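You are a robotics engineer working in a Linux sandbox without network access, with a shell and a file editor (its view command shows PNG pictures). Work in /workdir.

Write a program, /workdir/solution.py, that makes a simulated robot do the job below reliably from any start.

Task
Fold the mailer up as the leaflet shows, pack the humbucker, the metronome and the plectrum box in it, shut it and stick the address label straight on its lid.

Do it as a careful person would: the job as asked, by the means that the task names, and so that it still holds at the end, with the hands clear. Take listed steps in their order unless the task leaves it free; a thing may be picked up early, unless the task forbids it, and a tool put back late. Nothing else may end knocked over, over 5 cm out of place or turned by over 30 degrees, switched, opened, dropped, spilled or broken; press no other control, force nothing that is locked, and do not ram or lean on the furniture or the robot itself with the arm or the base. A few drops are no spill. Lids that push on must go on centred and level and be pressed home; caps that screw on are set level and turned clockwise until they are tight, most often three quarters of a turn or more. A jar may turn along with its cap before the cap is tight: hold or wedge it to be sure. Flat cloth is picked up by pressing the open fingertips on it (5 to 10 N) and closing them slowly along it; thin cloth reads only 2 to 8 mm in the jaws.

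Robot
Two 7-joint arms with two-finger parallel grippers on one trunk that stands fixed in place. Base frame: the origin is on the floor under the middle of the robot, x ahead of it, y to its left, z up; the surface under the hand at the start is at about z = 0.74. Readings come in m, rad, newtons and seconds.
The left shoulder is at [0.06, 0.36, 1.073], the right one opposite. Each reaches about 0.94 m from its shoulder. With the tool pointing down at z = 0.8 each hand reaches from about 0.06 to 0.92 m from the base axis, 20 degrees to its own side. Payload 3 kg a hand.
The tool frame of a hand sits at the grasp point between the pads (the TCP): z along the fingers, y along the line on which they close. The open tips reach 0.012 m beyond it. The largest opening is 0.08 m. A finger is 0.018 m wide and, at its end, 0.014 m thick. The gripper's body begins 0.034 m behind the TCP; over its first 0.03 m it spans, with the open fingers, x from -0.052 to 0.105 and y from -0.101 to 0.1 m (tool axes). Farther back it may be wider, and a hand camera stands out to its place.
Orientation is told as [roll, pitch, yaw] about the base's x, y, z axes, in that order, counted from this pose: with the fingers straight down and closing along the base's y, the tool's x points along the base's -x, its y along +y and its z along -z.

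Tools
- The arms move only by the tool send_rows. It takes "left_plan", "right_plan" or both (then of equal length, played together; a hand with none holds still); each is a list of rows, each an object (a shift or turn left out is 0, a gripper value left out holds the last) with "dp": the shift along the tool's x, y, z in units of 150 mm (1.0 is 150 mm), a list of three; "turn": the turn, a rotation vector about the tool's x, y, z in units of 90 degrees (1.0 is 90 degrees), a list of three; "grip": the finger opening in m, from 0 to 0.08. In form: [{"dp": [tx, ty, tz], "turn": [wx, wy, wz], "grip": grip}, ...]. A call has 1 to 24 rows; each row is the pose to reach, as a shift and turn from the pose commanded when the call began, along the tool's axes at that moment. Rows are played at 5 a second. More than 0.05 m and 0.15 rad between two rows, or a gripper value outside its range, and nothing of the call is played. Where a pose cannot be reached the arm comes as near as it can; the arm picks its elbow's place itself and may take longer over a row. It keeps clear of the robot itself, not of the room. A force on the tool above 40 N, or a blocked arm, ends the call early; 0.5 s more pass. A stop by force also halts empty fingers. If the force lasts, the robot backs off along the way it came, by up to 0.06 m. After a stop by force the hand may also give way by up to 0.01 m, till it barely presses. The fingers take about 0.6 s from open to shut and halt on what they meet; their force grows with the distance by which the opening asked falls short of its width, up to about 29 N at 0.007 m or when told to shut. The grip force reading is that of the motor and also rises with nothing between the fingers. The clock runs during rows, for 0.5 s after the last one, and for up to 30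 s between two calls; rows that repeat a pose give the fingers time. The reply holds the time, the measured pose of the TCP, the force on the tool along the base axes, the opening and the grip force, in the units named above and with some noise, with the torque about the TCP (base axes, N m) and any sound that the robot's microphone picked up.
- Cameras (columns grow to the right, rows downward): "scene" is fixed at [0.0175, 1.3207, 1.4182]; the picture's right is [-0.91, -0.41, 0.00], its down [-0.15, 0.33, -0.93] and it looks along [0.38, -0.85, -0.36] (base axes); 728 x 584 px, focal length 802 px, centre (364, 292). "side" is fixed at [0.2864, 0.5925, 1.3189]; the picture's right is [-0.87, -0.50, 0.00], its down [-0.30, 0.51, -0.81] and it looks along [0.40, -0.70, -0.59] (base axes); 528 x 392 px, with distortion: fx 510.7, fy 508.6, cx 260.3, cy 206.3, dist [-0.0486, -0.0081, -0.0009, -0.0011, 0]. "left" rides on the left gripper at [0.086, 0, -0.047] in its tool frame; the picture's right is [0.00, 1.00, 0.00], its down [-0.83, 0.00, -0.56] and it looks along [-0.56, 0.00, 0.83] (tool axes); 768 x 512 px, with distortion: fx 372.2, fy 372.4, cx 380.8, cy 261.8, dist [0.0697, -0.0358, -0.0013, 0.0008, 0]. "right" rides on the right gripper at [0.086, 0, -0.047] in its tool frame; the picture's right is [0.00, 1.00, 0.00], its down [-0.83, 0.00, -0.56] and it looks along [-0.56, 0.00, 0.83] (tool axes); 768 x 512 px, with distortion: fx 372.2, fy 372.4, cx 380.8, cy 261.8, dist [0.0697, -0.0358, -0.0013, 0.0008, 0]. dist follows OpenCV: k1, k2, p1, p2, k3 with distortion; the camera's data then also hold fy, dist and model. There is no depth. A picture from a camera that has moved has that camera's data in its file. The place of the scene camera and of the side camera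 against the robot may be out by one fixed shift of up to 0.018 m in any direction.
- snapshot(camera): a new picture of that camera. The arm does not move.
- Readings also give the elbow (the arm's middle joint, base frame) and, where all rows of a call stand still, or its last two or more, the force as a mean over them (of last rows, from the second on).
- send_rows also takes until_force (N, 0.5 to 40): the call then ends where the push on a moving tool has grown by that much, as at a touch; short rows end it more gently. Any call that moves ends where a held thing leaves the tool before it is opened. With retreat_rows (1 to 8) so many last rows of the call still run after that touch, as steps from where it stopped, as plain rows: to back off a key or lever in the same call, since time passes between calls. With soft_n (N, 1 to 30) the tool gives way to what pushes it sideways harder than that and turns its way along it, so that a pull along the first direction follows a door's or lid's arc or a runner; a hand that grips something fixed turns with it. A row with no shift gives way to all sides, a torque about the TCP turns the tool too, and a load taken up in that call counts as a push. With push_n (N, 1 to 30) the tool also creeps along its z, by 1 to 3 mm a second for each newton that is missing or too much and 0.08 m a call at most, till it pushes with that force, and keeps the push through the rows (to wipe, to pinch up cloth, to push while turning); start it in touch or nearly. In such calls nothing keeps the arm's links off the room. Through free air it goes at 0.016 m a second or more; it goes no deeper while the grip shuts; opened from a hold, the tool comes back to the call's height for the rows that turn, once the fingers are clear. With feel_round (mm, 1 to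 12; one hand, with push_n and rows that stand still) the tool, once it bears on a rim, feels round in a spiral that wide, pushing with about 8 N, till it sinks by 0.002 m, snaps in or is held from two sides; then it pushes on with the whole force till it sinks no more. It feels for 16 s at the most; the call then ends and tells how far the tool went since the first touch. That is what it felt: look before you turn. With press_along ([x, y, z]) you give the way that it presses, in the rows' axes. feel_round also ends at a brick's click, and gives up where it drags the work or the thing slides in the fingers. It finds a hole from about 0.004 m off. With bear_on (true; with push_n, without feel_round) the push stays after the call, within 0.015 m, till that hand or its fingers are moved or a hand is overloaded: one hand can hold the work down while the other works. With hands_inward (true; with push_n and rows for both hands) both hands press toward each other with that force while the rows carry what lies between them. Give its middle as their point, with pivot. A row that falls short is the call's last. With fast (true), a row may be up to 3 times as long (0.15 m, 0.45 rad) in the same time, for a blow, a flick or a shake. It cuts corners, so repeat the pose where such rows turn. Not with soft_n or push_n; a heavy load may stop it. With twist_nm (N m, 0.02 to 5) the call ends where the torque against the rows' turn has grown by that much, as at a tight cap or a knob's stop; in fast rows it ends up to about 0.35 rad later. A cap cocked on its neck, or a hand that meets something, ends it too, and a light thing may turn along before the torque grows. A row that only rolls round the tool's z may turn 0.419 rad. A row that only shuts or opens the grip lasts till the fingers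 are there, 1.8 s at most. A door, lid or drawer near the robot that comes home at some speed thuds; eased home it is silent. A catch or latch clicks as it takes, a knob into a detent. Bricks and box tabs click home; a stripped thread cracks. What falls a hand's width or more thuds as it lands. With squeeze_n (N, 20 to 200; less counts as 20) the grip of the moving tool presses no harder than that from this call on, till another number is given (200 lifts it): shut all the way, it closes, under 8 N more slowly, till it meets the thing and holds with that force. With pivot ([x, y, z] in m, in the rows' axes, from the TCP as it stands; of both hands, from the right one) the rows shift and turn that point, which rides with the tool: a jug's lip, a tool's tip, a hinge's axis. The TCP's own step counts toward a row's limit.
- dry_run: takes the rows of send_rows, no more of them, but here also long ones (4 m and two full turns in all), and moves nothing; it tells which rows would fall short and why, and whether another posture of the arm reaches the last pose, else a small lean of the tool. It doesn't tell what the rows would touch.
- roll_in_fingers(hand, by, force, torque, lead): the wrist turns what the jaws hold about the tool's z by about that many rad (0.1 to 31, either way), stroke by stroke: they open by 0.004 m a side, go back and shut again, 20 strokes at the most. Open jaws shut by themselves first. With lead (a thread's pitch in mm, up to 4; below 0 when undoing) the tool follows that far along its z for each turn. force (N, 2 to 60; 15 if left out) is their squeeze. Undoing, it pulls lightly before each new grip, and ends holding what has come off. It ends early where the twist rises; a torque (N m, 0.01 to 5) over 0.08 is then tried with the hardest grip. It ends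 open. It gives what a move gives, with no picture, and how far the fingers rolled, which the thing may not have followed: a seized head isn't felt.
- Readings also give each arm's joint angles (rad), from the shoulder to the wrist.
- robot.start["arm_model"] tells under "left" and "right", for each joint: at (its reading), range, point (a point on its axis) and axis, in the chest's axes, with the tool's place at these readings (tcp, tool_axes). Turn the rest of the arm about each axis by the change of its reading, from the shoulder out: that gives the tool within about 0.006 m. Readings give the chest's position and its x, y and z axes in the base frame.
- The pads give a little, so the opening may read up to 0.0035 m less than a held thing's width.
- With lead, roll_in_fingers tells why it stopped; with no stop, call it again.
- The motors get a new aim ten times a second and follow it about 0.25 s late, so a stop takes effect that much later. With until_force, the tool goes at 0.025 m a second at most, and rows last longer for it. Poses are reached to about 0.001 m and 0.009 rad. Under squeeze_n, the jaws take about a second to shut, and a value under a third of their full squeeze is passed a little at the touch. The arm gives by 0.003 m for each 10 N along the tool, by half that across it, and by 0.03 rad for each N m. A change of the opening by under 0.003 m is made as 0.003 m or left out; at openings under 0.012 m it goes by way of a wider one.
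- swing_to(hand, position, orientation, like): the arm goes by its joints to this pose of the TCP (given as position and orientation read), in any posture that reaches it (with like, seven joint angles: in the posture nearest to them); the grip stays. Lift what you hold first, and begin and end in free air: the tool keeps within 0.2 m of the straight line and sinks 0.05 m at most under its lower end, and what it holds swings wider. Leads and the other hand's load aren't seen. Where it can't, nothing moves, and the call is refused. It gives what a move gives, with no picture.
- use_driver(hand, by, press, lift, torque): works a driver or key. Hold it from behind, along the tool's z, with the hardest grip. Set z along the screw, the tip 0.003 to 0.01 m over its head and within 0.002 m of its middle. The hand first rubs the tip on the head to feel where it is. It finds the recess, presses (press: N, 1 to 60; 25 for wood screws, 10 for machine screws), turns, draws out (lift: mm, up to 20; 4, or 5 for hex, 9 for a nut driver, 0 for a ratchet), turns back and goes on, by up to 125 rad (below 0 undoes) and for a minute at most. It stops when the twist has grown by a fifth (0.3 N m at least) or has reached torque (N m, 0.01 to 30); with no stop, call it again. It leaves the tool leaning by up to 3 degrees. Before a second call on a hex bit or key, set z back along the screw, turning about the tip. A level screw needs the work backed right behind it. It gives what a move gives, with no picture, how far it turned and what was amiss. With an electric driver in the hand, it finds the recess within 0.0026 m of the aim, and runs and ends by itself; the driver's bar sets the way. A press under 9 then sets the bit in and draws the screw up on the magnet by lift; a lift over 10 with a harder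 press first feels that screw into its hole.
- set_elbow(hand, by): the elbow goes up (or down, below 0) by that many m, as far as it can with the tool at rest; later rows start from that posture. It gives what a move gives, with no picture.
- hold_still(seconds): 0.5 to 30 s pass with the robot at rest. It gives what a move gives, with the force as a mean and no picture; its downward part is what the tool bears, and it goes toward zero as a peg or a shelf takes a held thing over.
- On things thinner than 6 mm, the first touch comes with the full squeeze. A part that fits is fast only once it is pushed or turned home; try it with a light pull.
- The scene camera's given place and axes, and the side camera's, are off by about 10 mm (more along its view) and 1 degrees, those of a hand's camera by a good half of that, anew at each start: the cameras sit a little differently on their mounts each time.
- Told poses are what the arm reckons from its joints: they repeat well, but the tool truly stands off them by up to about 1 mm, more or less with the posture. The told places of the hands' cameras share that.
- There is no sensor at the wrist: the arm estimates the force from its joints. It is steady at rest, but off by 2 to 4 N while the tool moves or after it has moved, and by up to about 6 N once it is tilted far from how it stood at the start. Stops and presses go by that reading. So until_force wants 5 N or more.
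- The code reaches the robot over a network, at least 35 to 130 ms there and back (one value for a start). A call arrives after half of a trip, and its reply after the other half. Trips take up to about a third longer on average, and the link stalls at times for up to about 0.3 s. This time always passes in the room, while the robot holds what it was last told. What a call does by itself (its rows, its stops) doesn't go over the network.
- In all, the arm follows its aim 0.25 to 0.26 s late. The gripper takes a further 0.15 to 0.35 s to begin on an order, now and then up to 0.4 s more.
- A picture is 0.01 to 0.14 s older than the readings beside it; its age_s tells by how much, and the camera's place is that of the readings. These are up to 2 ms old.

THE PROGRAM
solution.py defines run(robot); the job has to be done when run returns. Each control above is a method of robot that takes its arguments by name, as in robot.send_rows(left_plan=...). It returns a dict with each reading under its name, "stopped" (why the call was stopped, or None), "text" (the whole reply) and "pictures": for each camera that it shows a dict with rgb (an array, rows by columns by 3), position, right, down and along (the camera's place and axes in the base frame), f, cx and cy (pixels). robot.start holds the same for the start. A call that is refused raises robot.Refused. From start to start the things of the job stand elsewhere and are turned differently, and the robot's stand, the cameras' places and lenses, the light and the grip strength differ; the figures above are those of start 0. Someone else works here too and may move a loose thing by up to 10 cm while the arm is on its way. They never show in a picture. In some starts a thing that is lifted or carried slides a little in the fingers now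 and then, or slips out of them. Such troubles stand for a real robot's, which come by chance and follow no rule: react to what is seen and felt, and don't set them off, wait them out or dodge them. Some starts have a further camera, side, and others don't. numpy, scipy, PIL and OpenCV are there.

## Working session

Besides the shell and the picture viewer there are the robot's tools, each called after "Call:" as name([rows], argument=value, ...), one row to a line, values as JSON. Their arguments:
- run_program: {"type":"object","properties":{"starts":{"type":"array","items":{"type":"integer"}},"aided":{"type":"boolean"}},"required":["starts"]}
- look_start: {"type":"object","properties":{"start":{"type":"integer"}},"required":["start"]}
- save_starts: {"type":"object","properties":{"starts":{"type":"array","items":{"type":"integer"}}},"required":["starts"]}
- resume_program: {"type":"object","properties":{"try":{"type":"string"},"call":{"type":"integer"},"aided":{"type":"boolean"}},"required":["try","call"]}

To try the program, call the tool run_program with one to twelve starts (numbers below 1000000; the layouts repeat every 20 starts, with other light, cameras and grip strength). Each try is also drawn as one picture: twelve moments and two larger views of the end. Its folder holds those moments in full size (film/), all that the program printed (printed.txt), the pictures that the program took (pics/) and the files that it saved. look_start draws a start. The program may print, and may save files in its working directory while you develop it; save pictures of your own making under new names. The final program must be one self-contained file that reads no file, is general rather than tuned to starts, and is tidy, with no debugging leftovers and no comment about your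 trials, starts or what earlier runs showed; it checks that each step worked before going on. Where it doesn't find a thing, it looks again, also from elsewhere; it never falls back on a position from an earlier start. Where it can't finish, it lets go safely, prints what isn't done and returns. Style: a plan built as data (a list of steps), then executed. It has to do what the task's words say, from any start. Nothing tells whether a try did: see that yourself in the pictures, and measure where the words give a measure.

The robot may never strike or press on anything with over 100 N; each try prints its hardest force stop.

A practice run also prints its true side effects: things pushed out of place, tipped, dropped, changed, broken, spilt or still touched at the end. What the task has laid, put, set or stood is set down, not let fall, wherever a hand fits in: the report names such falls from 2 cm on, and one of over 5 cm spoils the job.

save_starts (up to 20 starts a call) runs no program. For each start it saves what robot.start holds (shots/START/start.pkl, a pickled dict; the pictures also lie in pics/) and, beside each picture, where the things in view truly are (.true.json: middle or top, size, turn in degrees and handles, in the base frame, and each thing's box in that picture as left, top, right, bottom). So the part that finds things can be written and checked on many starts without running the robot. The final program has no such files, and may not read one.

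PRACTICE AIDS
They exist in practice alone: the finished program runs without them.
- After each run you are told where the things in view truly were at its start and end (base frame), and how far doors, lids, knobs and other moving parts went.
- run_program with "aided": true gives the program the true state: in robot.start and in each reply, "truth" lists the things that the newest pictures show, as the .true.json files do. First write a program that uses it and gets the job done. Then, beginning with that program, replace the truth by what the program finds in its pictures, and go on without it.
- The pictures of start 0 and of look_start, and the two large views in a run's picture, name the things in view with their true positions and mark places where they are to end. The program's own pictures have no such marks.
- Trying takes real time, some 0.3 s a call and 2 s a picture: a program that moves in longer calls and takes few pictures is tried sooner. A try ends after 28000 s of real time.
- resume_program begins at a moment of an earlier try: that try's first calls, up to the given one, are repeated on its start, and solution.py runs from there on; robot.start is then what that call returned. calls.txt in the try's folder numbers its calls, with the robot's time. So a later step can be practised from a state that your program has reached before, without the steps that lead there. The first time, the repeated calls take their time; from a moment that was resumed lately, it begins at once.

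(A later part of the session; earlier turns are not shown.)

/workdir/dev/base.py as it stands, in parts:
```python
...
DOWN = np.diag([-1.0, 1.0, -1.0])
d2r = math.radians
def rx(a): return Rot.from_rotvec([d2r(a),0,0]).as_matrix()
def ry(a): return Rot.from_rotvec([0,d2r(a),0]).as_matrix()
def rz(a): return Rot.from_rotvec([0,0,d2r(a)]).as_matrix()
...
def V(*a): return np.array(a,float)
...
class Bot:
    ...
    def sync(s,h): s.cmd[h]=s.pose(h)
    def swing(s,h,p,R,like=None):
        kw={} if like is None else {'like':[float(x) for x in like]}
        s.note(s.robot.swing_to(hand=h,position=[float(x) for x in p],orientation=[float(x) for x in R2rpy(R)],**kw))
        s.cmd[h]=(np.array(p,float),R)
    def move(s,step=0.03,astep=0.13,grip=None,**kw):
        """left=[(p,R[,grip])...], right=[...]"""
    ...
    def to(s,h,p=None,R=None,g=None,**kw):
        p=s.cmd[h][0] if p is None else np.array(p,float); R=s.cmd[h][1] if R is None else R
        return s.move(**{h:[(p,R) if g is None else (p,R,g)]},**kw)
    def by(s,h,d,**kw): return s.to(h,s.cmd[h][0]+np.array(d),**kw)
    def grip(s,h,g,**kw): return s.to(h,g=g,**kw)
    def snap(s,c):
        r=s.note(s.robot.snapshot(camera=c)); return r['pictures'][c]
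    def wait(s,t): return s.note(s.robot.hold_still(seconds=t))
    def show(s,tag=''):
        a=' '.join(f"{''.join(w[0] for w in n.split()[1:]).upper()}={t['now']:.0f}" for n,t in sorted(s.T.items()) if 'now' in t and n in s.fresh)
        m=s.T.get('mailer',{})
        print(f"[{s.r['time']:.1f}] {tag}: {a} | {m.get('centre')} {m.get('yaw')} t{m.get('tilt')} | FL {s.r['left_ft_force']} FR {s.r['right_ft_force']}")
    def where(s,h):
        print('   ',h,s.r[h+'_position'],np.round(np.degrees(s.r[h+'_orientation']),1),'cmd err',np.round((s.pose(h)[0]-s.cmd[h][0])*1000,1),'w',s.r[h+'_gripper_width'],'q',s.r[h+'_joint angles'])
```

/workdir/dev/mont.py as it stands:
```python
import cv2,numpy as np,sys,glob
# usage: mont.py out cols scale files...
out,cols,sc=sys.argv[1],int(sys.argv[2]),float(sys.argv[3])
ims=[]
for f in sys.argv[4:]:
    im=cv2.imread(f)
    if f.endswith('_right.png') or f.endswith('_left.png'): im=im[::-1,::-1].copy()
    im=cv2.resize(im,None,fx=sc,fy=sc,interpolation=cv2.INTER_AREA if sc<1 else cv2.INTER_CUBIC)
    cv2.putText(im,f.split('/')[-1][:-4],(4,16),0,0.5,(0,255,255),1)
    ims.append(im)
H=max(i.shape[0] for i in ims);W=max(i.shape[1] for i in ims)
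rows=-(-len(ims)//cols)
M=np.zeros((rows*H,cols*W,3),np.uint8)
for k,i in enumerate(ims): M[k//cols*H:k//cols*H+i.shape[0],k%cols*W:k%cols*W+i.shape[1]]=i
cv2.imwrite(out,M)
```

```bash
cd /workdir; head -20 runs/004_start1/printed.txt | cut -c1-250; ls runs/004_start1/pics/*.png;  p=runs/004_start1/pics; python3 dev/mont.py v/a.png 2 1 $(ls $p/*.png | grep -v 000_)
```

```text
[7.5] over: BW=-0 FW=-0 LOW=-0 L=-0 RBE=0 RFE=-0 RIW=0 RLW=0 ROW=-0 RWT=0 | [0.521, -0.018, 0.741] -91.0 t0 | FL [1.0, 0.4, 0.1] FR [-1.0, 0.6, -1.2]
    right [0.5292, -0.0879, 0.8601] [  0.3 -30.   89.8] cmd err [-0.   0.3  0.1] w 0.0 q [0.047, 0.337, 0.436, 2.323, 0.894, 0.428, -1.932]
   >> ["stopped in row 1 (right hand): the force on the tool changed by as much as was asked; the commanded pose now lies on the row's line, as far along as the tool got"]
    right [0.529, -0.0881, 0.758] [  0.2 -30.   89.9] cmd err [0. 0. 0.] w 0.0 q [0.009, 0.641, 0.492, 2.225, 0.988, 0.236, -2.142]
[10.0] touch: BW=0 FW=0 LOW=0 L=-0 RBE=0 RFE=0 RIW=-0 RLW=0 ROW=0 RWT=-0 | [0.521, -0.018, 0.741] -91.0 t0 | FL [-0.2, 1.3, 1.5] FR [-0.3, 0.5, -0.3]
    right [0.5297, -0.0871, 0.7577] [  0.  -29.9  89.9] cmd err [0. 0. 0.] w 0.0 q [0.01, 0.642, 0.492, 2.222, 0.988, 0.232, -2.14]
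[10.8] press: BW=0 FW=0 LOW=-0 L=-0 RBE=0 RFE=0 RIW=-0 RLW=0 ROW=0 RWT=-0 | [0.521, -0.017, 0.741] -92.0 t0 | FL [-0.3, 1.2, 1.4] FR [-1.6, -2.3, 10.0]
    left [0.4019, 0.0344, 0.8392] [-0.1  0.1 -1.3] cmd err [ 1.1 -0.7 -0.8] w 0.0 q [0.36, 0.244, 0.37, 2.489, -0.206, 0.433, 0.887]
    left [0.4019, 0.0344, 0.7495] [ 0.1 -0.2 -1.4] cmd err [ 1.1 -0.7  0.5] w 0.0 q [0.504, 0.503, 0.187, 2.423, -0.398, 0.243, 1.033]
[15.3] beside: BW=0 FW=0 LFE=-0 LOW=0 RBE=0 RFE=0 RIW=-0 RLW=0 ROW=0 RWT=-0 | [0.522, -0.017, 0.741] -92.0 t0 | FL [0.6, 1.3, -0.1] FR [-2.2, -2.2, 13.0]
[16.4] ang 0: BW=0 FW=0 LFE=0 LOW=0 RBE=0 RFE=0 RIW=-0 RLW=0 ROW=0 RWT=-0 | [0.523, -0.016, 0.741] -92.0 t0 | FL [-2.3, 1.3, -0.5] FR [-0.8, -1.1, 11.8]
[17.4] ang 5: BW=0 FW=1 LFE=0 LOW=0 RBE=0 RFE=0 RIW=-0 RLW=0 ROW=0 RWT=-0 | [0.523, -0.016, 0.741] -92.0 t0 | FL [0.7, 1.7, -2.5] FR [-1.0, -1.2, 12.1]
[18.3] ang 10: BW=0 FW=1 LFE=0 LOW=0 RBE=0 RFE=0 RIW=-0 RLW=0 ROW=0 RWT=-0 | [0.523, -0.016, 0.741] -92.0 t0 | FL [0.9, 1.1, -1.5] FR [-0.8, -1.8, 14.7]
[19.5] ang 20: BW=0 FW=1 LFE=0 LOW=0 RBE=0 RFE=0 RIW=-0 RLW=0 ROW=0 RWT=-0 | [0.523, -0.016, 0.741] -92.0 t0 | FL [-0.9, 1.3, -0.5] FR [-0.8, -1.5, 15.0]
[20.6] ang 30: BW=0 FW=1 LFE=0 LOW=0 RBE=0 RFE=0 RIW=-0 RLW=0 ROW=0 RWT=-0 | [0.523, -0.016, 0.741] -92.0 t0 | FL [0.4, 1.8, -0.9] FR [-0.7, -1.5, 14.2]
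[21.9] ang 45: BW=0 FW=1 LFE=0 LOW=0 RBE=0 RFE=0 RIW=-0 RLW=0 ROW=0 RWT=-0 | [0.523, -0.016, 0.741] -92.0 t0 | FL [0.9, 1.8, -0.2] FR [-0.5, -1.3, 12.2]
[23.3] ang 60: BW=0 FW=1 LFE=0 LOW=0 LWT=0 RBE=0 RFE=0 RIW=-0 ROW=0 RWT=-0 | [0.523, -0.016, 0.741] -92.0 t0 | FL [-0.1, 1.6, -0.8] FR [-0.8, -1.4, 12.8]
[24.6] ang 75: BW=0 FW=1 LFE=0 LOW=0 LWT=0 RBE=0 RFE=0 RIW=-0 ROW=0 RWT=-0 | [0.523, -0.016, 0.741] -92.0 t0 | FL [-1.1, 1.5, 0.0] FR [-0.3, -1.6, 14.1]
[25.9] ang 90: BW=0 FW=1 LFE=0 LOW=0 LWT=0 RBE=0 RFE=0 RIW=-0 ROW=0 RWT=-0 | [0.523, -0.016, 0.741] -92.0 t0 | FL [-1.3, -1.2, 0.6] FR [-0.6, -1.3, 14.4]
[28.5] release: BW=0 FW=1 LFE=0 LOW=0 RBE=0 RFE=0 RIW=-0 RLW=0 ROW=0 RWT=-0 | [0.523, -0.016, 0.741] -92.0 t0 | FL [0.8, 3.1, 1.6] FR [-0.1, -1.2, 13.8]
runs/004_start1/pics/000_left.png
runs/004_start1/pics/000_right.png
runs/004_start1/pics/000_scene.png
runs/004_start1/pics/000_side.png
runs/004_start1/pics/006_right.png
runs/004_start1/pics/013_left.png
runs/004_start1/pics/025_side.png
runs/004_start1/pics/032_scene.png
```

View /workdir/v/a.png

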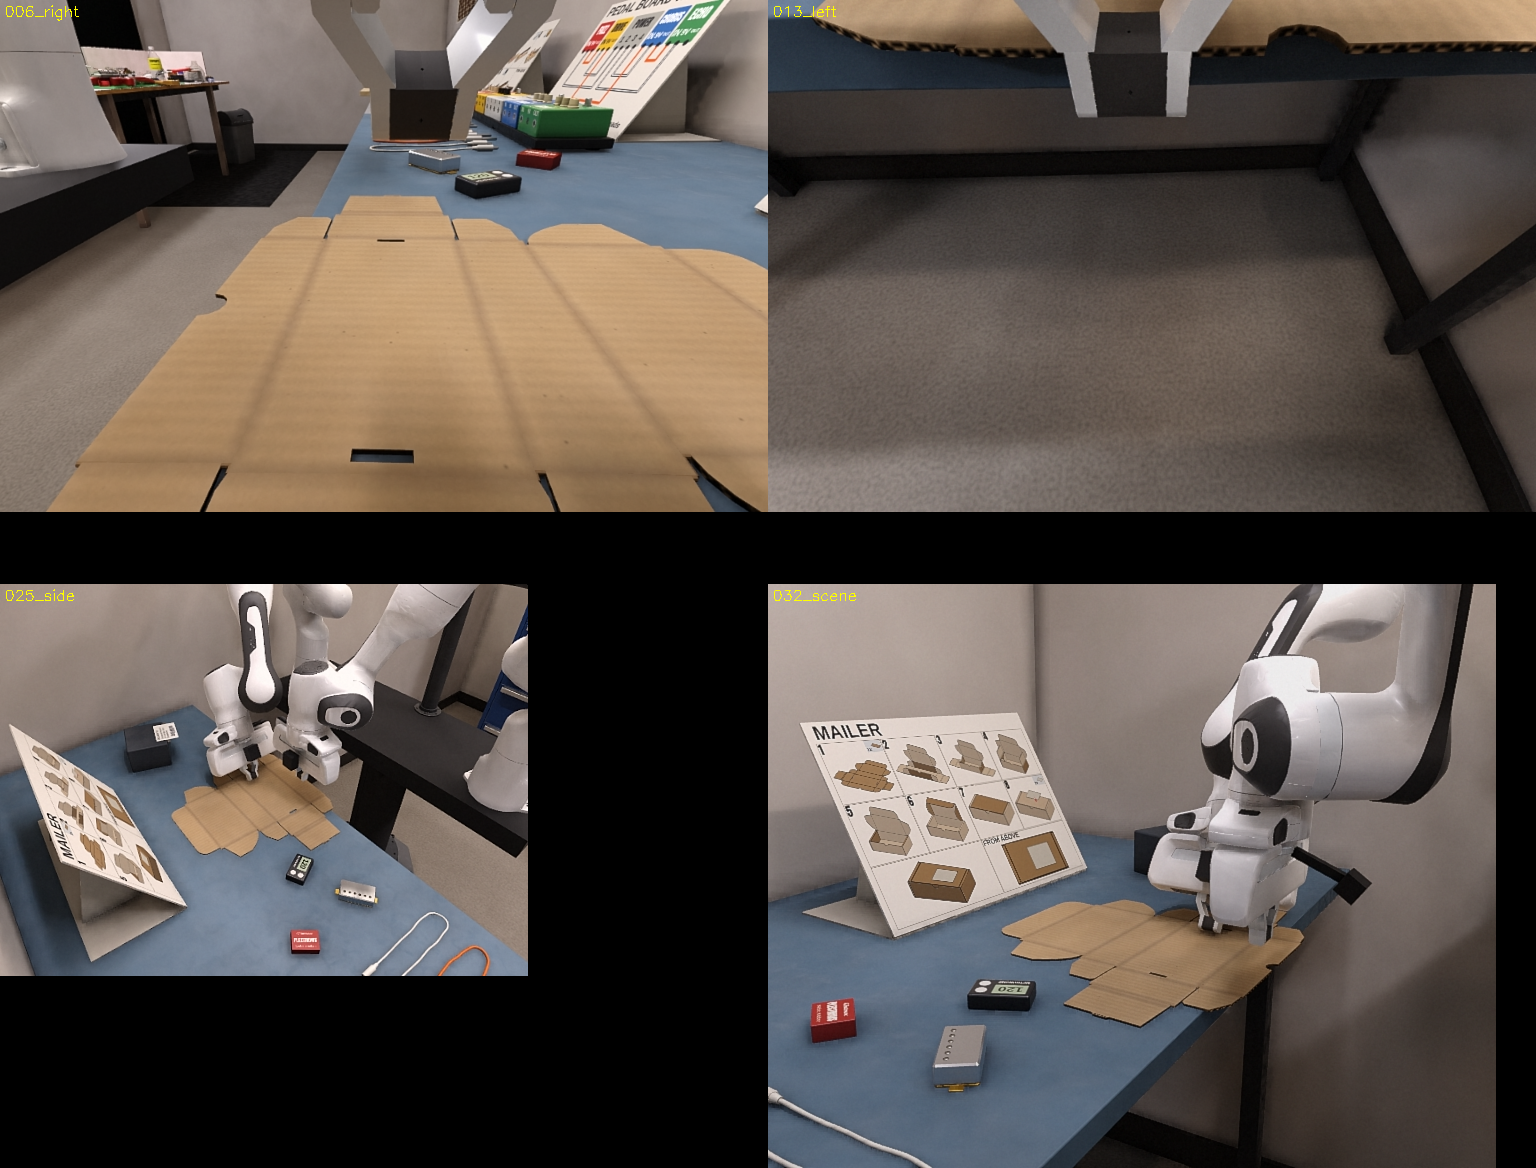

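```bash
cd /workdir; python3 - <<'E'
import re
s=open('dev/base.py').read()
s=s.replace("""        s.cmd[h]=(np.array(p,float),R)
    def move""","""        s.wait(0.5); s.sync(h)
    def fine(s,h,p,R=None,**kw):
        s.to(h,p,R,**kw); p,R=s.cmd[h]; s.sync(h); return s.to(h,p,R)
    def move""")
open('dev/base.py','w').write(s)
E
cat > dev/e3.py <<'E'
def run(robot):
    b=Bot(robot)
    O=V(0.521,-0.018,0.74); M=rz(-91.45)
    W=lambda u,v,z: O+M@V(u,v,z)/1000
    b.swing('left',[0.45,0.35,1.0],DOWN)
    b.grip('left',0)
    Rr=rz(90)@ry(10)@DOWN
    b.to('right',W(85,10,120),Rr,g=0.05)
    b.fine('right',W(85,10,25))
    b.to('right',W(85,10,0),until_force=6); b.where('right'); b.show('touch')
    b.to('right',push_n=20,bear_on=True); b.where('right'); b.show('press')
    Rl=rz(-1.45)@ry(-45)@DOWN
    b.to('left',W(-60,-140,100),Rl); b.where('left')
    b.fine('left',W(-60,-140,-12)); b.where('left')
    b.to('left',W(-60,-104,-12)); b.where('left')
    b.snap('left');b.show('under')
    def tcp(ang,r=42):
        # upper tip edge touches the wall's outer face at radius r
        a=d2r(ang); v=-51.5-r*math.cos(a)-1.5*math.sin(a); z=1.5+r*math.sin(a)-1.5*math.cos(a)
        return W(-60,v,z)-Rl@V(-0.009,0,0.012)
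    last=-10
    for top in [20,45,70,90,110,130]:
        b.move(left=[(tcp(a,48 if a<40 else 40),Rl) for a in np.linspace(last,top,12)]); b.show(f'at {top}')
        b.wait(1);b.show('hold')
        b.move(left=[(tcp(a,48 if a<40 else 40),Rl) for a in np.linspace(top,-10,16)]); b.show('release')
        b.wait(3);b.show('wait')
    b.wait(20);b.show('wait')
    b.snap('scene')
E
cat dev/base.py dev/e3.py > solution.py
```

```text
(no output)
```

Call:
run_program(starts=[1], aided=true)

```text
start 1: the program ran to its end; ended at 110 s after 39 calls; force stops 0; side effects: po mailer is still touched; picture: runs/005_start1/film.png
truly, at the start (base frame, m): mailer middle [0.521, -0.018, 0.741], turned -91.0 degrees; humbucker middle [0.586, 0.333, 0.75], turned 125.0 degrees; mailer inside top [0.525, -0.018, 0.743], turned -91.0 degrees; metronome middle [0.635, 0.217, 0.749], turned 26.0 degrees; plectrum box middle [0.737, 0.342, 0.749], turned 141.0 degrees; address label middle [0.647, -0.33, 0.816], turned -109.0 degrees; power lead middle [0.575, 0.472, 0.742]; power plug middle [0.687, 0.451, 0.745], turned 90.0 degrees; power plug middle [0.687, 0.493, 0.745], turned 90.0 degrees; patch lead middle [0.573, 0.558, 0.743]; patch plug middle [0.694, 0.537, 0.746], turned 90.0 degrees; mailer right back ear middle [0.594, -0.137, 0.741], turned to 0.0 degrees (shut 90.0, open 0.0); mailer right wall top middle [0.517, -0.172, 0.741], turned to 0.0 degrees (shut 90.0, open 0.0); mailer right inner wall middle [0.516, -0.201, 0.741], turned to 0.0 degrees (shut 90.0, open 0.0); mailer right lid wing middle [0.673, -0.128, 0.741], turned to 0.0 degrees (shut 90.0, open 0.0); patch plug middle [0.694, 0.579, 0.746], turned 90.0 degrees
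truly, at the end (base frame, m): mailer middle [0.529, -0.018, 0.741], turned -95.0 degrees; humbucker middle [0.586, 0.333, 0.75], turned 125.0 degrees; mailer inside top [0.533, -0.018, 0.743], turned -95.0 degrees; metronome middle [0.635, 0.217, 0.749], turned 26.0 degrees; plectrum box middle [0.737, 0.342, 0.749], turned 141.0 degrees; address label middle [0.647, -0.33, 0.816], turned -109.0 degrees; mailer right outer wall middle [0.518, -0.142, 0.742], turned to 0.5 degrees (shut 90.0, open 0.0); mailer front wall middle [0.451, -0.011, 0.745], turned to 6.7 degrees (shut 90.0, open 0.0); mailer right wall top middle [0.516, -0.172, 0.742], turned to 0.0 degrees (shut 90.0, open 0.0); mailer right back ear middle [0.595, -0.141, 0.742], turned to 0.9 degrees (shut 90.0, open 0.0); mailer left front ear middle [0.462, 0.106, 0.744], turned to 0.0 degrees (shut 90.0, open 0.0); mailer right front ear middle [0.443, -0.128, 0.745], turned to 1.1 degrees (shut 90.0, open 0.0); mailer right inner wall middle [0.513, -0.201, 0.742], turned to 0.0 degrees (shut 90.0, open 0.0); mailer back wall middle [0.606, -0.024, 0.742], turned to 0.0 degrees (shut 90.0, open 0.0); mailer left outer wall middle [0.539, 0.107, 0.742], turned to 0.6 degrees (shut 90.0, open 0.0); mailer right lid wing middle [0.674, -0.136, 0.742], turned to 1.2 degrees (shut 90.0, open 0.0)
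truly, parts that move: mailer right back ear turns from 90 (shut) to 0 (open) degrees: 0 at the start, 0 to 4.8 on the way, 0.9 at the end; mailer right wall top turns from 90 (shut) to 0 (open) degrees: 0 at the start, 0 to 0 on the way, 0 at the end; mailer right inner wall turns from 90 (shut) to 0 (open) degrees: 0 at the start, 0 to 0 on the way, 0 at the end; mailer right lid wing turns from 90 (shut) to 0 (open) degrees: 0 at the start, 0 to 2.6 on the way, 1.2 at the end; mailer left inner wall turns from 90 (shut) to 0 (open) degrees: 0 at the start, 0 to 0 on the way, 0 at the end; mailer right outer wall turns from 90 (shut) to 0 (open) degrees: -0 at the start, -0 to 5.2 on the way, 0.5 at the end; mailer left wall top turns from 90 (shut) to 0 (open) degrees: 0 at the start, 0 to 0.1 on the way, 0.1 at the end; mailer right front ear turns from 90 (shut) to 0 (open) degrees: -0 at the start, -0 to 3.1 on the way, 1.1 at the end
W=0 FW=7 LFE=0 LOW=1 LWT=0 RBE=1 RFE=1 RIW=0 ROW=1 RWT=0 | [0.529, -0.018, 0.741] -95.0 t0 | FL [1.1, 2.6, 1.4] FR [2.2, 0.6, 20.7]
[46.9] hold: BW=0 FW=7 LFE=0 LOW=1 LWT=0 RBE=1 RFE=1 RIW=0 ROW=1 RWT=0 | [0.529, -0.018, 0.741] -95.0 t0 | FL [0.9, 2.5, 1.4] FR [2.6, 0.9, 20.2]
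[50.6] release: BW=0 FW=7 LFE=0 LOW=1 RBE=1 RFE=1 RIW=0 RLW=1 ROW=1 RWT=0 | [0.529, -0.018, 0.741] -95.0 t0 | FL [-0.7, 0.6, 1.8] FR [2.2, 0.9, 20.6]
[54.1] wait: BW=0 FW=7 LFE=0 LOW=1 RBE=1 RFE=1 RIW=0 RLW=1 ROW=1 RWT=0 | [0.529, -0.018, 0.741] -95.0 t0 | FL [-0.5, 0.6, 1.9] FR [2.3, 0.9, 20.4]
[57.1] at 90: BW=0 FW=7 LFE=0 LOW=1 LWT=0 RBE=1 RFE=1 RIW=0 ROW=1 RWT=0 | [0.529, -0.018, 0.741] -95.0 t0 | FL [-2.0, 1.9, -1.4] FR [2.2, 0.7, 20.3]
[58.6] hold: BW=0 FW=7 LFE=0 LOW=1 LWT=0 RBE=1 RFE=1 RIW=0 ROW=1 RWT=0 | [0.529, -0.018, 0.741] -95.0 t0 | FL [-2.2, 2.0, -1.6] FR [2.3, 0.8, 20.5]
[62.3] release: BW=0 FW=7 LFE=0 LOW=1 RBE=1 RFE=1 RIW=0 RLW=1 ROW=1 RWT=0 | [0.529, -0.018, 0.741] -95.0 t0 | FL [-0.6, 2.3, 1.3] FR [1.9, 1.1, 20.5]
[65.9] wait: BW=0 FW=7 LFE=0 LOW=1 RBE=1 RFE=1 RIW=0 RLW=1 ROW=1 RWT=0 | [0.529, -0.018, 0.741] -95.0 t0 | FL [-0.6, 2.3, 1.2] FR [2.1, 1.0, 20.6]
[68.8] at 110: BW=0 FW=7 LFE=0 LOW=1 LWT=0 RBE=1 RFE=1 RIW=0 ROW=1 RWT=0 | [0.529, -0.018, 0.741] -95.0 t0 | FL [0.7, 4.0, 1.5] FR [2.2, 1.3, 20.0]
[70.3] hold: BW=0 FW=7 LFE=0 LOW=1 LWT=0 RBE=1 RFE=1 RIW=0 ROW=1 RWT=0 | [0.529, -0.018, 0.741] -95.0 t0 | FL [0.8, 4.1, 1.3] FR [2.0, 1.1, 20.7]
[74.1] release: BW=0 FW=7 LFE=0 LOW=1 RBE=1 RFE=1 RIW=0 RLW=1 ROW=0 RWT=0 | [0.529, -0.018, 0.741] -95.0 t0 | FL [1.5, 4.6, 0.8] FR [1.7, 0.9, 20.8]
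[77.6] wait: BW=0 FW=7 LFE=0 LOW=1 RBE=1 RFE=1 RIW=0 RLW=1 ROW=0 RWT=0 | [0.529, -0.018, 0.741] -95.0 t0 | FL [1.4, 4.4, 0.8] FR [2.1, 0.9, 20.6]
[80.6] at 130: BW=0 FW=7 LFE=0 LOW=1 LWT=0 RBE=1 RFE=1 RIW=0 ROW=0 RWT=0 | [0.529, -0.018, 0.741] -95.0 t0 | FL [0.0, 3.1, 1.1] FR [1.3, 1.2, 21.2]
[82.1] hold: BW=0 FW=7 LFE=0 LOW=1 LWT=0 RBE=1 RFE=1 RIW=0 ROW=0 RWT=0 | [0.529, -0.018, 0.741] -95.0 t0 | FL [0.1, 3.3, 1.2] FR [1.8, 1.0, 20.8]
[85.8] release: BW=0 FW=7 LFE=0 LOW=1 RBE=1 RFE=1 RIW=0 RLW=1 ROW=0 RWT=0 | [0.529, -0.018, 0.741] -95.0 t0 | FL [-0.7, 1.9, -0.4] FR [1.8, 1.3, 20.5]
[89.4] wait: BW=0 FW=7 LFE=0 LOW=1 RBE=1 RFE=1 RIW=0 RLW=1 ROW=0 RWT=0 | [0.529, -0.018, 0.741] -95.0 t0 | FL [-0.6, 1.9, -0.2] FR [1.5, 0.7, 20.7]
[109.9] wait: BW=0 FW=7 LFE=0 LOW=1 RBE=1 RFE=1 RIW=0 RLW=1 ROW=0 RWT=0 | [0.529, -0.018, 0.741] -95.0 t0 | FL [-1.0, 2.1, -0.1] FR [1.1, 0.8, 20.9]
```

```bash
cd /workdir; head -20 runs/005_start1/printed.txt | cut -c1-250; p=runs/005_start1/pics; python3 dev/mont.py v/a.png 2 0.8 $(ls $p/*.png | grep -v 000_) runs/005_start1/film/0[23]*
```

```text
   >> ["stopped in row 1 (right hand): the force on the tool changed by as much as was asked; the commanded pose now lies on the row's line, as far along as the tool got"]
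    right [0.5288, -0.1029, 0.7565] [ 0.  10.3 89.9] cmd err [0. 0. 0.] w 0.05 q [0.354, 0.59, 0.15, 2.147, -0.478, 0.548, -0.658]
[10.4] touch: BW=0 FW=0 LOW=-0 L=-0 RBE=0 RFE=0 RIW=-0 RLW=-0 ROW=0 RWT=-0 | [0.521, -0.018, 0.741] -91.0 t0 | FL [0.3, 2.1, 0.6] FR [-0.4, 1.5, 0.6]
    right [0.5288, -0.103, 0.7562] [-0.1 10.  89.9] cmd err [0. 0. 0.] w 0.0502 q [0.351, 0.59, 0.152, 2.149, -0.478, 0.539, -0.661]
[11.2] press: BW=0 FW=0 LOW=-0 L=-0 RBE=0 RFE=0 RIW=-0 RLW=0 ROW=0 RWT=-0 | [0.521, -0.018, 0.741] -91.0 t0 | FL [0.4, 2.0, 0.6] FR [-3.3, 0.8, 13.8]
    left [0.3836, 0.0457, 0.8409] [ -0.3 -45.1  -1.3] cmd err [1.  0.2 0.9] w 0.0 q [-0.88, -0.869, 1.967, 2.777, -0.08, -0.298, 1.417]
    left [0.3829, 0.0457, 0.7281] [  0.3 -44.9  -1.7] cmd err [0.3 0.2 0.1] w 0.0 q [-1.08, -1.168, 2.279, 2.615, 0.023, -0.436, 1.573]
    left [0.4184, 0.0443, 0.7283] [  0.5 -44.8  -1.8] cmd err [-0.2 -0.3  0.3] w 0.0 q [-1.19, -1.182, 2.265, 2.548, -0.023, -0.456, 1.536]
[18.8] under: BW=0 FW=0 LFE=-0 LOW=0 LWT=0 RBE=0 RFE=0 RIW=-0 ROW=0 RWT=-0 | [0.521, -0.018, 0.741] -92.0 t0 | FL [-3.2, -0.3, -0.9] FR [-5.1, 0.9, 19.3]
[21.8] at 20: BW=0 FW=12 LFE=-0 LOW=0 RBE=3 RFE=2 RIW=-0 RLW=2 ROW=3 RWT=-0 | [0.523, -0.017, 0.746] -92.0 t3 | FL [-3.3, 3.1, -4.0] FR [-2.7, -0.2, 21.4]
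[23.4] hold: BW=0 FW=12 LFE=-0 LOW=0 RBE=3 RFE=2 RIW=-0 RLW=2 ROW=3 RWT=-0 | [0.523, -0.018, 0.746] -92.0 t3 | FL [-2.3, 3.1, -4.4] FR [-2.4, -0.2, 21.1]
[27.1] release: BW=0 FW=1 LFE=-0 LOW=0 RBE=1 RFE=1 RIW=-0 RLW=1 ROW=1 RWT=-0 | [0.523, -0.017, 0.741] -92.0 t0 | FL [-0.4, 1.7, 1.1] FR [-0.9, 0.9, 20.1]
[30.6] wait: BW=0 FW=1 LFE=-0 LOW=0 RBE=1 RFE=1 RIW=-0 RLW=1 ROW=1 RWT=-0 | [0.523, -0.017, 0.741] -92.0 t0 | FL [-0.4, 1.9, 1.1] FR [-0.7, 0.8, 20.0]
[33.6] at 45: BW=1 FW=22 LFE=-0 LOW=0 RBE=5 RFE=3 RIW=-0 RLW=3 ROW=5 RWT=-0 | [0.531, -0.018, 0.75] -95.0 t5 | FL [-7.1, 4.8, -2.4] FR [5.1, 1.7, 19.5]
[35.1] hold: BW=1 FW=22 LFE=-0 LOW=0 RBE=5 RFE=3 RIW=-0 RLW=3 ROW=5 RWT=-0 | [0.531, -0.018, 0.75] -95.0 t5 | FL [-6.9, 4.6, -2.4] FR [5.0, 1.7, 19.5]
[38.8] release: BW=0 FW=7 LFE=0 LOW=1 RBE=1 RFE=1 RIW=0 RLW=1 ROW=1 RWT=0 | [0.529, -0.018, 0.741] -95.0 t0 | FL [0.7, 1.2, 0.3] FR [3.0, 1.2, 20.0]
[42.4] wait: BW=0 FW=7 LFE=0 LOW=1 RBE=1 RFE=1 RIW=0 RLW=1 ROW=1 RWT=0 | [0.529, -0.018, 0.741] -95.0 t0 | FL [0.7, 1.4, 0.3] FR [2.6, 1.1, 20.1]
[45.3] at 70: BW=0 FW=7 LFE=0 LOW=1 LWT=0 RBE=1 RFE=1 RIW=0 ROW=1 RWT=0 | [0.529, -0.018, 0.741] -95.0 t0 | FL [1.1, 2.6, 1.4] FR [2.2, 0.6, 20.7]
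[46.9] hold: BW=0 FW=7 LFE=0 LOW=1 LWT=0 RBE=1 RFE=1 RIW=0 ROW=1 RWT=0 | [0.529, -0.018, 0.741] -95.0 t0 | FL [0.9, 2.5, 1.4] FR [2.6, 0.9, 20.2]
[50.6] release: BW=0 FW=7 LFE=0 LOW=1 RBE=1 RFE=1 RIW=0 RLW=1 ROW=1 RWT=0 | [0.529, -0.018, 0.741] -95.0 t0 | FL [-0.7, 0.6, 1.8] FR [2.2, 0.9, 20.6]
```

View /workdir/v/a.png

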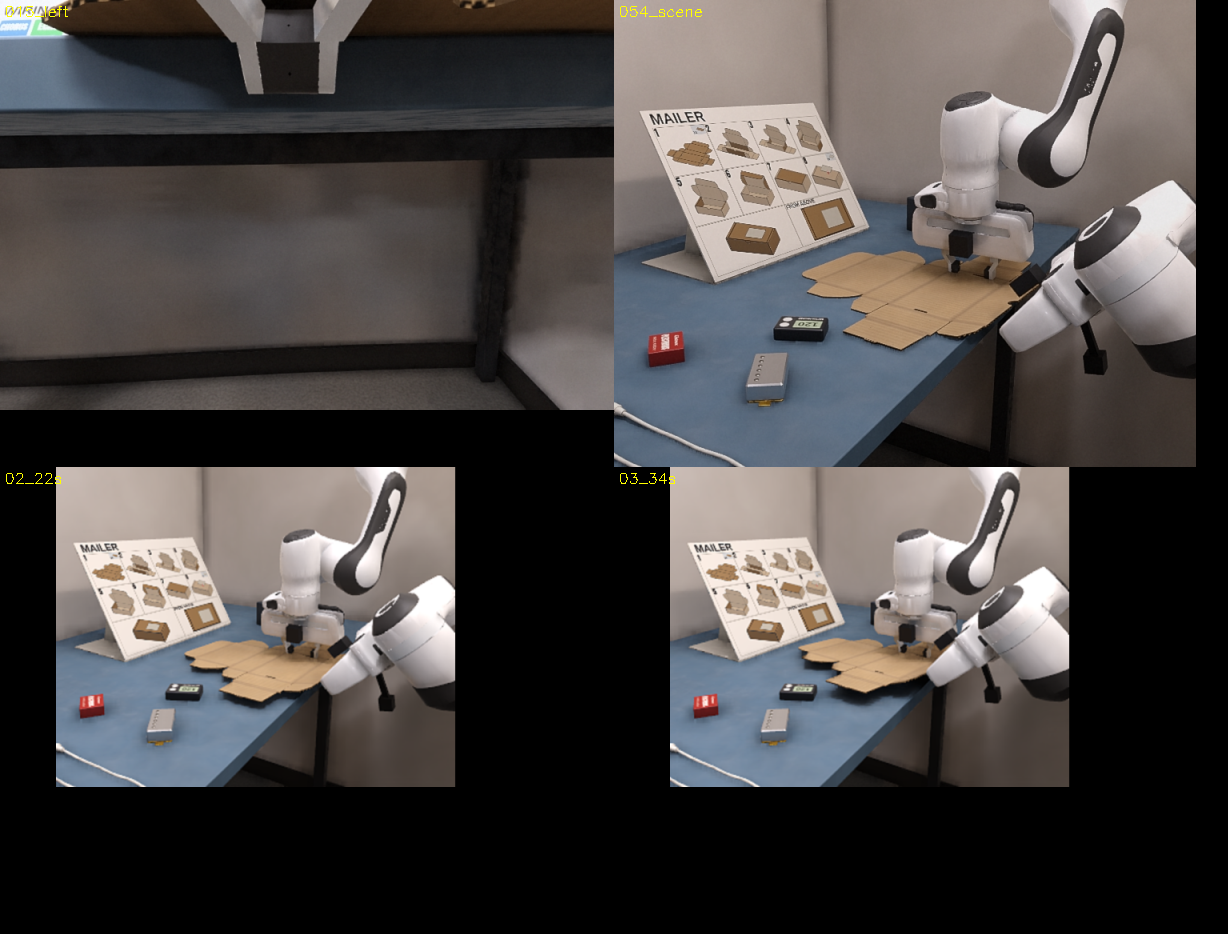

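```bash
cd /workdir; cat >> dev/base.py <<'E'

def truth_frame(b):
    """mailer frame from the truth list"""
    m=b.T['mailer']; O=np.array(m['centre']); yaw=m['yaw']
    best=[]
    for n,(u,v) in {'mailer left inner wall':(-158,0),'mailer right inner wall':(158,0),'mailer left wall top':(-151.1,0),'mailer right wall top':(151.1,0),'mailer left outer wall':(-98.3,0),'mailer right outer wall':(98.3,0)}.items():
        if n in b.fresh:
            d=np.array(b.T[n]['pivot'])-O
            if np.hypot(*d[:2])>0.08:
                a=math.degrees(math.atan2(d[1],d[0]))+(180 if u<0 else 0)
                best.append((a-yaw+180)%360-180)
    if best: yaw+=float(np.clip(np.mean(best),-0.5,0.5))
    O[2]=0.74
    return O,rz(yaw)
def pad(): print('\n'*2+' '*3000)
E
cat > dev/e3.py <<'E'
def run(robot):
    b=Bot(robot)
    O=V(0.521,-0.018,0.74); M=rz(-91.45)
    W=lambda u,v,z: O+M@V(u,v,z)/1000
    b.swing('left',[0.40,0.35,1.0],DOWN)
    b.grip('left',0)
    Rr=rz(-1.45)@ry(30)@DOWN
    b.to('right',W(50,-25,120),Rr,g=0.07)
    b.fine('right',W(50,-25,28))
    b.to('right',W(50,-25,0),until_force=6); b.where('right'); b.show('touch')
    b.to('right',push_n=20,bear_on=True); b.where('right'); b.show('press')
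    Rl=rz(-1.45)@ry(-45)@DOWN
    b.to('left',W(-30,-140,100),Rl); 
    b.fine('left',W(-30,-140,-12));
    b.to('left',W(-30,-104,-12));
    b.snap('left');b.show('under')
    def tcp(ang,r=42):
        a=d2r(ang); v=-51.5-r*math.cos(a)-1.5*math.sin(a); z=1.5+r*math.sin(a)-1.5*math.cos(a)
        return W(-30,v,z)-Rl@V(-0.009,0,0.012)
    last=-10
    for top in [20,45,70,90]:
        b.move(left=[(tcp(a,42),Rl) for a in np.linspace(last,top,12)]); b.show(f'at {top}')
        b.move(left=[(tcp(a,42),Rl) for a in np.linspace(top,-10,16)]); b.show('release')
    b.wait(10);b.show('wait')
    b.snap('side')
    b.to('left',W(-30,-160,0)); b.to('left',[0.40,0.35,1.0],DOWN)
    b.by('right',[0,0,0.15])
    b.show('free')
    O,M=truth_frame(b)
    def grasp(ang,r=43):
        R=M@rx(90-ang)@rz(180)@DOWN
        a=d2r(ang)
        return W(30,-51.5-r*math.cos(a),1.5+r*math.sin(a)),R
    for top in [90,105,120,127,127]:
        a0=b.T['mailer front wall']['now']
        O,M=truth_frame(b)
        b.to('right',*grasp(max(a0,60),100),g=0.04)
        b.to('right',*grasp(max(a0,60)))
        b.grip('right',0.0); b.show('gripped')
        b.move(right=[grasp(a) for a in np.linspace(max(a0,60),top,10)]); b.wait(1); b.show(f'at {top}'); print(b.r['right_ft_torque'])
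        b.grip('right',0.08); b.to('right',*grasp(top-10,80)); b.show('release')
    b.wait(10);b.show('wait')
    b.wait(30);b.show('wait')
    pad()
E
cat dev/base.py dev/e3.py > solution.py
cat > last.sh <<'E'
d=$(ls -d runs/* | sort -V | tail -1); echo $d; grep -v '^ *$' $d/printed.txt | cut -c1-${1:-220}
E
chmod +x last.sh
```

```text
(no output)
```

Call:
run_program(starts=[1], aided=true)

```text
start 1: the program ran to its end; ended at 161 s after 63 calls; force stops 2, the hardest at 40 N; side effects: none; picture: runs/006_start1/film.png
truly, at the start (base frame, m): mailer middle [0.521, -0.018, 0.741], turned -91.0 degrees; humbucker middle [0.586, 0.333, 0.75], turned 125.0 degrees; mailer inside top [0.525, -0.018, 0.743], turned -91.0 degrees; metronome middle [0.635, 0.217, 0.749], turned 26.0 degrees; plectrum box middle [0.737, 0.342, 0.749], turned 141.0 degrees; address label middle [0.647, -0.33, 0.816], turned -109.0 degrees; power lead middle [0.575, 0.472, 0.742]; power plug middle [0.687, 0.451, 0.745], turned 90.0 degrees; power plug middle [0.687, 0.493, 0.745], turned 90.0 degrees; patch lead middle [0.573, 0.558, 0.743]; patch plug middle [0.694, 0.537, 0.746], turned 90.0 degrees; mailer right back ear middle [0.594, -0.137, 0.741], turned to 0.0 degrees (shut 90.0, open 0.0); mailer right wall top middle [0.517, -0.172, 0.741], turned to 0.0 degrees (shut 90.0, open 0.0); mailer right inner wall middle [0.516, -0.201, 0.741], turned to 0.0 degrees (shut 90.0, open 0.0); mailer right lid wing middle [0.673, -0.128, 0.741], turned to 0.0 degrees (shut 90.0, open 0.0); patch plug middle [0.694, 0.579, 0.746], turned 90.0 degrees
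truly, at the end (base frame, m): mailer middle [0.614, -0.004, 0.742], turned -82.0 degrees; humbucker middle [0.586, 0.333, 0.75], turned 125.0 degrees; mailer inside top [0.618, -0.004, 0.743], turned -82.0 degrees; metronome middle [0.657, 0.229, 0.749], turned 30.0 degrees; plectrum box middle [0.737, 0.342, 0.749], turned 141.0 degrees; address label middle [0.647, -0.33, 0.816], turned -109.0 degrees; mailer front wall middle [0.556, -0.012, 0.767], turned to 73.4 degrees (shut 90.0, open 0.0); mailer right front ear middle [0.572, -0.128, 0.766], turned to 0.1 degrees (shut 90.0, open 0.0); mailer right outer wall middle [0.631, -0.128, 0.742], turned to 0.6 degrees (shut 90.0, open 0.0); mailer back wall middle [0.692, 0.006, 0.741], turned to 0.0 degrees (shut 90.0, open 0.0); mailer right wall top middle [0.635, -0.158, 0.742], turned to -0.1 degrees (shut 90.0, open 0.0); mailer left front ear middle [0.54, 0.104, 0.766], turned to 0.0 degrees (shut 90.0, open 0.0); mailer right back ear middle [0.706, -0.11, 0.742], turned to 0.6 degrees (shut 90.0, open 0.0); mailer left outer wall middle [0.597, 0.119, 0.742], turned to 0.8 degrees (shut 90.0, open 0.0); mailer right inner wall middle [0.639, -0.187, 0.742], turned to -0.1 degrees (shut 90.0, open 0.0); mailer left back ear middle [0.674, 0.122, 0.742], turned to 0.7 degrees (shut 90.0, open 0.0)
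truly, parts that move: mailer right back ear turns from 90 (shut) to 0 (open) degrees: 0 at the start, 0 to 0.6 on the way, 0.6 at the end; mailer right wall top turns from 90 (shut) to 0 (open) degrees: 0 at the start, -0.1 to 0 on the way, -0.1 at the end; mailer right inner wall turns from 90 (shut) to 0 (open) degrees: 0 at the start, -0.1 to 0 on the way, -0.1 at the end; mailer right lid wing turns from 90 (shut) to 0 (open) degrees: 0 at the start, 0 to 0 on the way, 0 at the end; mailer right outer wall turns from 90 (shut) to 0 (open) degrees: -0 at the start, -0 to 0.7 on the way, 0.6 at the end; mailer left inner wall turns from 90 (shut) to 0 (open) degrees: 0 at the start, 0 to 0 on the way, 0 at the end; mailer back wall turns from 90 (shut) to 0 (open) degrees: -0 at the start, -0 to 0.3 on the way, 0 at the end; mailer left wall top turns from 90 (shut) to 0 (open) degrees: 0 at the start, 0 to 0.3 on the way, 0.3 at the end
```

```bash
cd /workdir; ./last.sh
```

```text
runs/006_start1
   >> ["stopped in row 1 (right hand): the force on the tool changed by as much as was asked; the commanded pose now lies on the row's line, as far along as the tool got"]
    right [0.4953, -0.0677, 0.758] [ 0.1 29.9 -1.5] cmd err [0. 0. 0.] w 0.0699 q [0.342, 0.7, 0.18, 1.911, 0.169, 1.002, 0.408]
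[9.8] touch: BW=0 FW=0 LFE=0 LOW=0 L=-0 RBE=0 RFE=0 RIW=-0 ROW=0 RWT=-0 | [0.521, -0.018, 0.741] -91.0 t0 | FL [0.9, 0.3, -0.7] FR [-0.2, 1.2, 1.2]
    right [0.4945, -0.0674, 0.7576] [-0.1 29.6 -1.6] cmd err [0. 0. 0.] w 0.0701 q [0.346, 0.696, 0.178, 1.916, 0.168, 0.995, 0.414]
[10.6] press: BW=0 FW=0 LFE=0 LOW=0 L=0 RBE=0 RFE=0 RIW=-0 ROW=0 RWT=-0 | [0.521, -0.018, 0.741] -92.0 t0 | FL [0.8, 0.2, -0.6] FR [1.8, 0.7, 12.3]
[16.7] under: BW=0 FW=1 LFE=0 LOW=0 LWT=-0 RBE=0 RFE=0 RIW=-0 ROW=0 RWT=-0 | [0.521, -0.018, 0.741] -92.0 t0 | FL [-1.3, 2.9, -0.7] FR [3.5, -1.4, 22.1]
[19.7] at 20: BW=0 FW=24 LFE=0 LOW=0 LWT=-0 RBE=0 RFE=0 RIW=-0 ROW=0 RWT=-0 | [0.521, -0.018, 0.741] -92.0 t0 | FL [-5.2, 1.9, -4.1] FR [3.7, -1.6, 21.8]
[23.5] release: BW=0 FW=9 LFE=0 LOW=0 LWT=-0 RBE=0 RFE=0 RIW=-0 ROW=0 RWT=-0 | [0.521, -0.017, 0.741] -92.0 t0 | FL [-1.8, 1.8, -0.3] FR [3.5, -1.4, 21.4]
[26.4] at 45: BW=0 FW=43 LFE=0 LOW=0 LWT=-0 RBE=0 RFE=0 RIW=-0 ROW=0 RWT=-0 | [0.521, -0.017, 0.741] -92.0 t0 | FL [-4.3, 1.6, -3.3] FR [3.6, -1.4, 21.2]
[30.1] release: BW=0 FW=19 LFE=0 LOW=0 LWT=-0 RBE=0 RFE=0 RIW=-0 ROW=0 RWT=-0 | [0.521, -0.017, 0.741] -92.0 t0 | FL [-2.1, 1.1, 1.9] FR [3.3, -1.1, 21.6]
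[33.1] at 70: BW=0 FW=67 LFE=0 LOW=0 LWT=-0 RBE=0 RFE=0 RIW=-0 ROW=0 RWT=-0 | [0.521, -0.017, 0.741] -92.0 t0 | FL [-3.8, 3.1, -2.8] FR [3.6, -1.2, 21.1]
[36.8] release: BW=0 FW=32 LFE=0 LOW=0 LWT=-0 RBE=0 RFE=0 RIW=-0 ROW=0 RWT=-0 | [0.521, -0.017, 0.741] -92.0 t0 | FL [-1.1, 1.9, -0.1] FR [3.8, -0.9, 21.1]
[39.8] at 90: BW=0 FW=87 LFE=0 LOW=0 LWT=-0 RBE=0 RFE=0 RIW=-0 ROW=0 RWT=-0 | [0.521, -0.017, 0.741] -92.0 t0 | FL [-5.5, 2.0, 0.1] FR [3.4, -0.7, 21.7]
[43.5] release: BW=0 FW=42 LFE=0 LOW=0 LWT=-0 RBE=0 RFE=0 RIW=-0 ROW=0 RWT=-0 | [0.521, -0.017, 0.741] -92.0 t0 | FL [-0.4, 2.7, 0.9] FR [3.3, -0.8, 21.4]
[54.0] wait: BW=0 FW=42 LFE=0 LOW=0 LWT=-0 RBE=0 RFE=0 RIW=-0 ROW=0 RWT=-0 | [0.52, -0.017, 0.741] -92.0 t0 | FL [-0.5, 2.7, 0.8] FR [2.9, -0.7, 21.8]
[61.0] free: BW=0 FW=42 LFE=0 LOW=0 L=-0 RBE=0 RFE=0 RIW=-0 ROW=0 RWT=-0 | [0.519, -0.017, 0.742] -92.0 t0 | FL [-0.2, 2.6, 0.2] FR [0.6, 0.9, -0.4]
[66.5] gripped: BW=0 FW=57 LFE=0 LOW=0 LWT=-0 RBE=0 RFE=0 RIW=-0 ROW=0 RWT=-0 | [0.515, -0.016, 0.741] -92.0 t0 | FL [0.3, 1.5, 1.0] FR [1.4, -0.5, 9.2]
[70.5] at 90: BW=0 FW=90 LFE=0 LOW=0 LWT=-0 RBE=0 RFE=0 RIW=-0 ROW=0 RWT=-0 | [0.514, -0.016, 0.741] -92.0 t0 | FL [0.5, 1.4, 0.9] FR [-1.8, -1.7, 12.7]
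[-0.23, -0.2, -0.21]
[73.5] release: BW=0 FW=48 LFE=0 LOW=-0 LWT=-0 RBE=0 RFE=0 RIW=-0 ROW=0 RWT=-0 | [0.531, -0.016, 0.742] -90.0 t0 | FL [0.6, 1.8, 0.0] FR [1.0, 0.1, 0.1]
[76.9] gripped: BW=0 FW=58 LFE=0 LOW=0 LWT=-0 RBE=0 RFE=0 RIW=-0 ROW=0 RWT=-0 | [0.526, -0.016, 0.741] -91.0 t0 | FL [-0.2, 2.3, 1.5] FR [0.7, -1.2, 8.6]
[81.0] at 105: BW=0 FW=106 LBE=0 LFE=0 LOW=0 RBE=0 RFE=0 RIW=-0 ROW=0 RWT=-0 | [0.527, -0.016, 0.741] -90.0 t0 | FL [-0.2, 2.3, 1.4] FR [-3.8, -1.4, 10.4]
[-0.09, -0.18, -0.03]
[84.1] release: BW=0 FW=58 LFE=0 LOW=0 LWT=0 RBE=0 RFE=0 RIW=0 ROW=-0 RWT=0 | [0.543, -0.015, 0.742] -89.0 t0 | FL [-0.1, 1.8, 0.9] FR [-0.3, 0.0, 0.2]
[87.7] gripped: BW=-0 FW=58 LFE=0 LOW=0 LWT=0 RBE=0 RFE=0 RIW=0 ROW=0 RWT=0 | [0.539, -0.015, 0.741] -89.0 t0 | FL [-0.5, 1.9, 1.1] FR [3.2, -2.4, 8.0]
[91.8] at 120: BW=0 FW=121 LBE=0 LFE=0 LOW=0 RBE=0 RFE=0 RIW=0 ROW=0 RWT=0 | [0.54, -0.015, 0.741] -89.0 t0 | FL [-0.6, 2.1, 0.9] FR [-2.9, -0.6, 7.9]
[0.14, -0.1, 0.05]
[94.7] release: BW=0 FW=67 LFE=0 LOW=1 LWT=-0 RBE=0 RFE=0 RIW=-0 ROW=1 RWT=-0 | [0.57, -0.012, 0.742] -87.0 t0 | FL [0.1, 1.8, 1.1] FR [0.9, -0.1, -0.4]
[98.7] gripped: BW=-0 FW=66 LFE=0 LOW=0 LWT=-0 RBE=0 RFE=0 RIW=-0 ROW=0 RWT=-0 | [0.563, -0.012, 0.742] -87.0 t0 | FL [0.9, 1.9, 0.9] FR [1.0, -0.2, 4.5]
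   >> ['stops so far: 1, the hardest at 40 N', 'stopped in row 10 (right hand): the force on the tool passed its limit at 40 N (the readings are from after the stop); the commanded pose is now the measured one']
[103.1] at 127: BW=0 FW=126 LBE=1 LFE=0 LOW=0 RBE=0 RFE=0 RIW=-0 ROW=0 RWT=-0 | [0.57, -0.011, 0.742] -87.0 t0 | FL [-1.2, 2.2, 1.9] FR [1.6, 0.0, 2.3]
[0.18, -0.28, -0.08]
   >> ['stops so far: 2, the hardest at 40 N', 'stopped in row 1 (right hand): the force on the tool passed its limit at 40 N (the readings are from after the stop); the commanded pose is now the measured one']
   >> ['stops so far: 2, the hardest at 40 N']
[105.2] release: BW=0 FW=71 LBE=1 LFE=0 LOW=1 RBE=0 RFE=0 RIW=-0 ROW=1 RWT=-0 | [0.594, -0.007, 0.741] -84.0 t0 | FL [-1.6, 1.6, 1.5] FR [0.4, 2.4, -0.7]
   >> ['stops so far: 2, the hardest at 40 N']
   >> ['stops so far: 2, the hardest at 40 N']
   >> ['stops so far: 2, the hardest at 40 N']
[109.2] gripped: BW=0 FW=71 LFE=0 LOW=1 LWT=0 RBE=0 RFE=0 RIW=-0 ROW=1 RWT=-0 | [0.593, -0.008, 0.741] -84.0 t0 | FL [-1.5, 1.1, 1.5] FR [-0.5, 0.0, 1.6]
   >> ['stops so far: 2, the hardest at 40 N']
[113.2] at 127: BW=0 FW=127 LBE=1 LFE=0 LOW=1 RBE=0 RFE=0 RIW=-0 ROW=0 RWT=-0 | [0.595, -0.008, 0.741] -85.0 t0 | FL [-1.2, 1.4, 1.6] FR [-0.3, -1.1, 2.1]
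[0.18, -0.29, 0.05]
   >> ['stops so far: 2, the hardest at 40 N']
   >> ['stops so far: 2, the hardest at 40 N']
[119.8] release: BW=0 FW=73 LBE=1 LFE=0 LOW=1 RBE=1 RFE=0 RIW=-0 ROW=1 RWT=-0 | [0.614, -0.004, 0.742] -82.0 t0 | FL [-0.5, 1.9, 1.1] FR [-0.1, 1.0, 0.2]
[130.4] wait: BW=0 FW=73 LBE=1 LFE=0 LOW=1 RBE=1 RFE=0 RIW=-0 ROW=1 RWT=-0 | [0.614, -0.004, 0.742] -82.0 t0 | FL [-0.4, 2.1, 1.1] FR [0.2, 0.8, 0.6]
[160.9] wait: BW=0 FW=73 LBE=1 LFE=0 LOW=1 RBE=1 RFE=0 RIW=-0 ROW=1 RWT=-0 | [0.614, -0.004, 0.742] -82.0 t0 | FL [-0.6, 2.1, 0.9] FR [-0.1, 0.8, 0.3]
```

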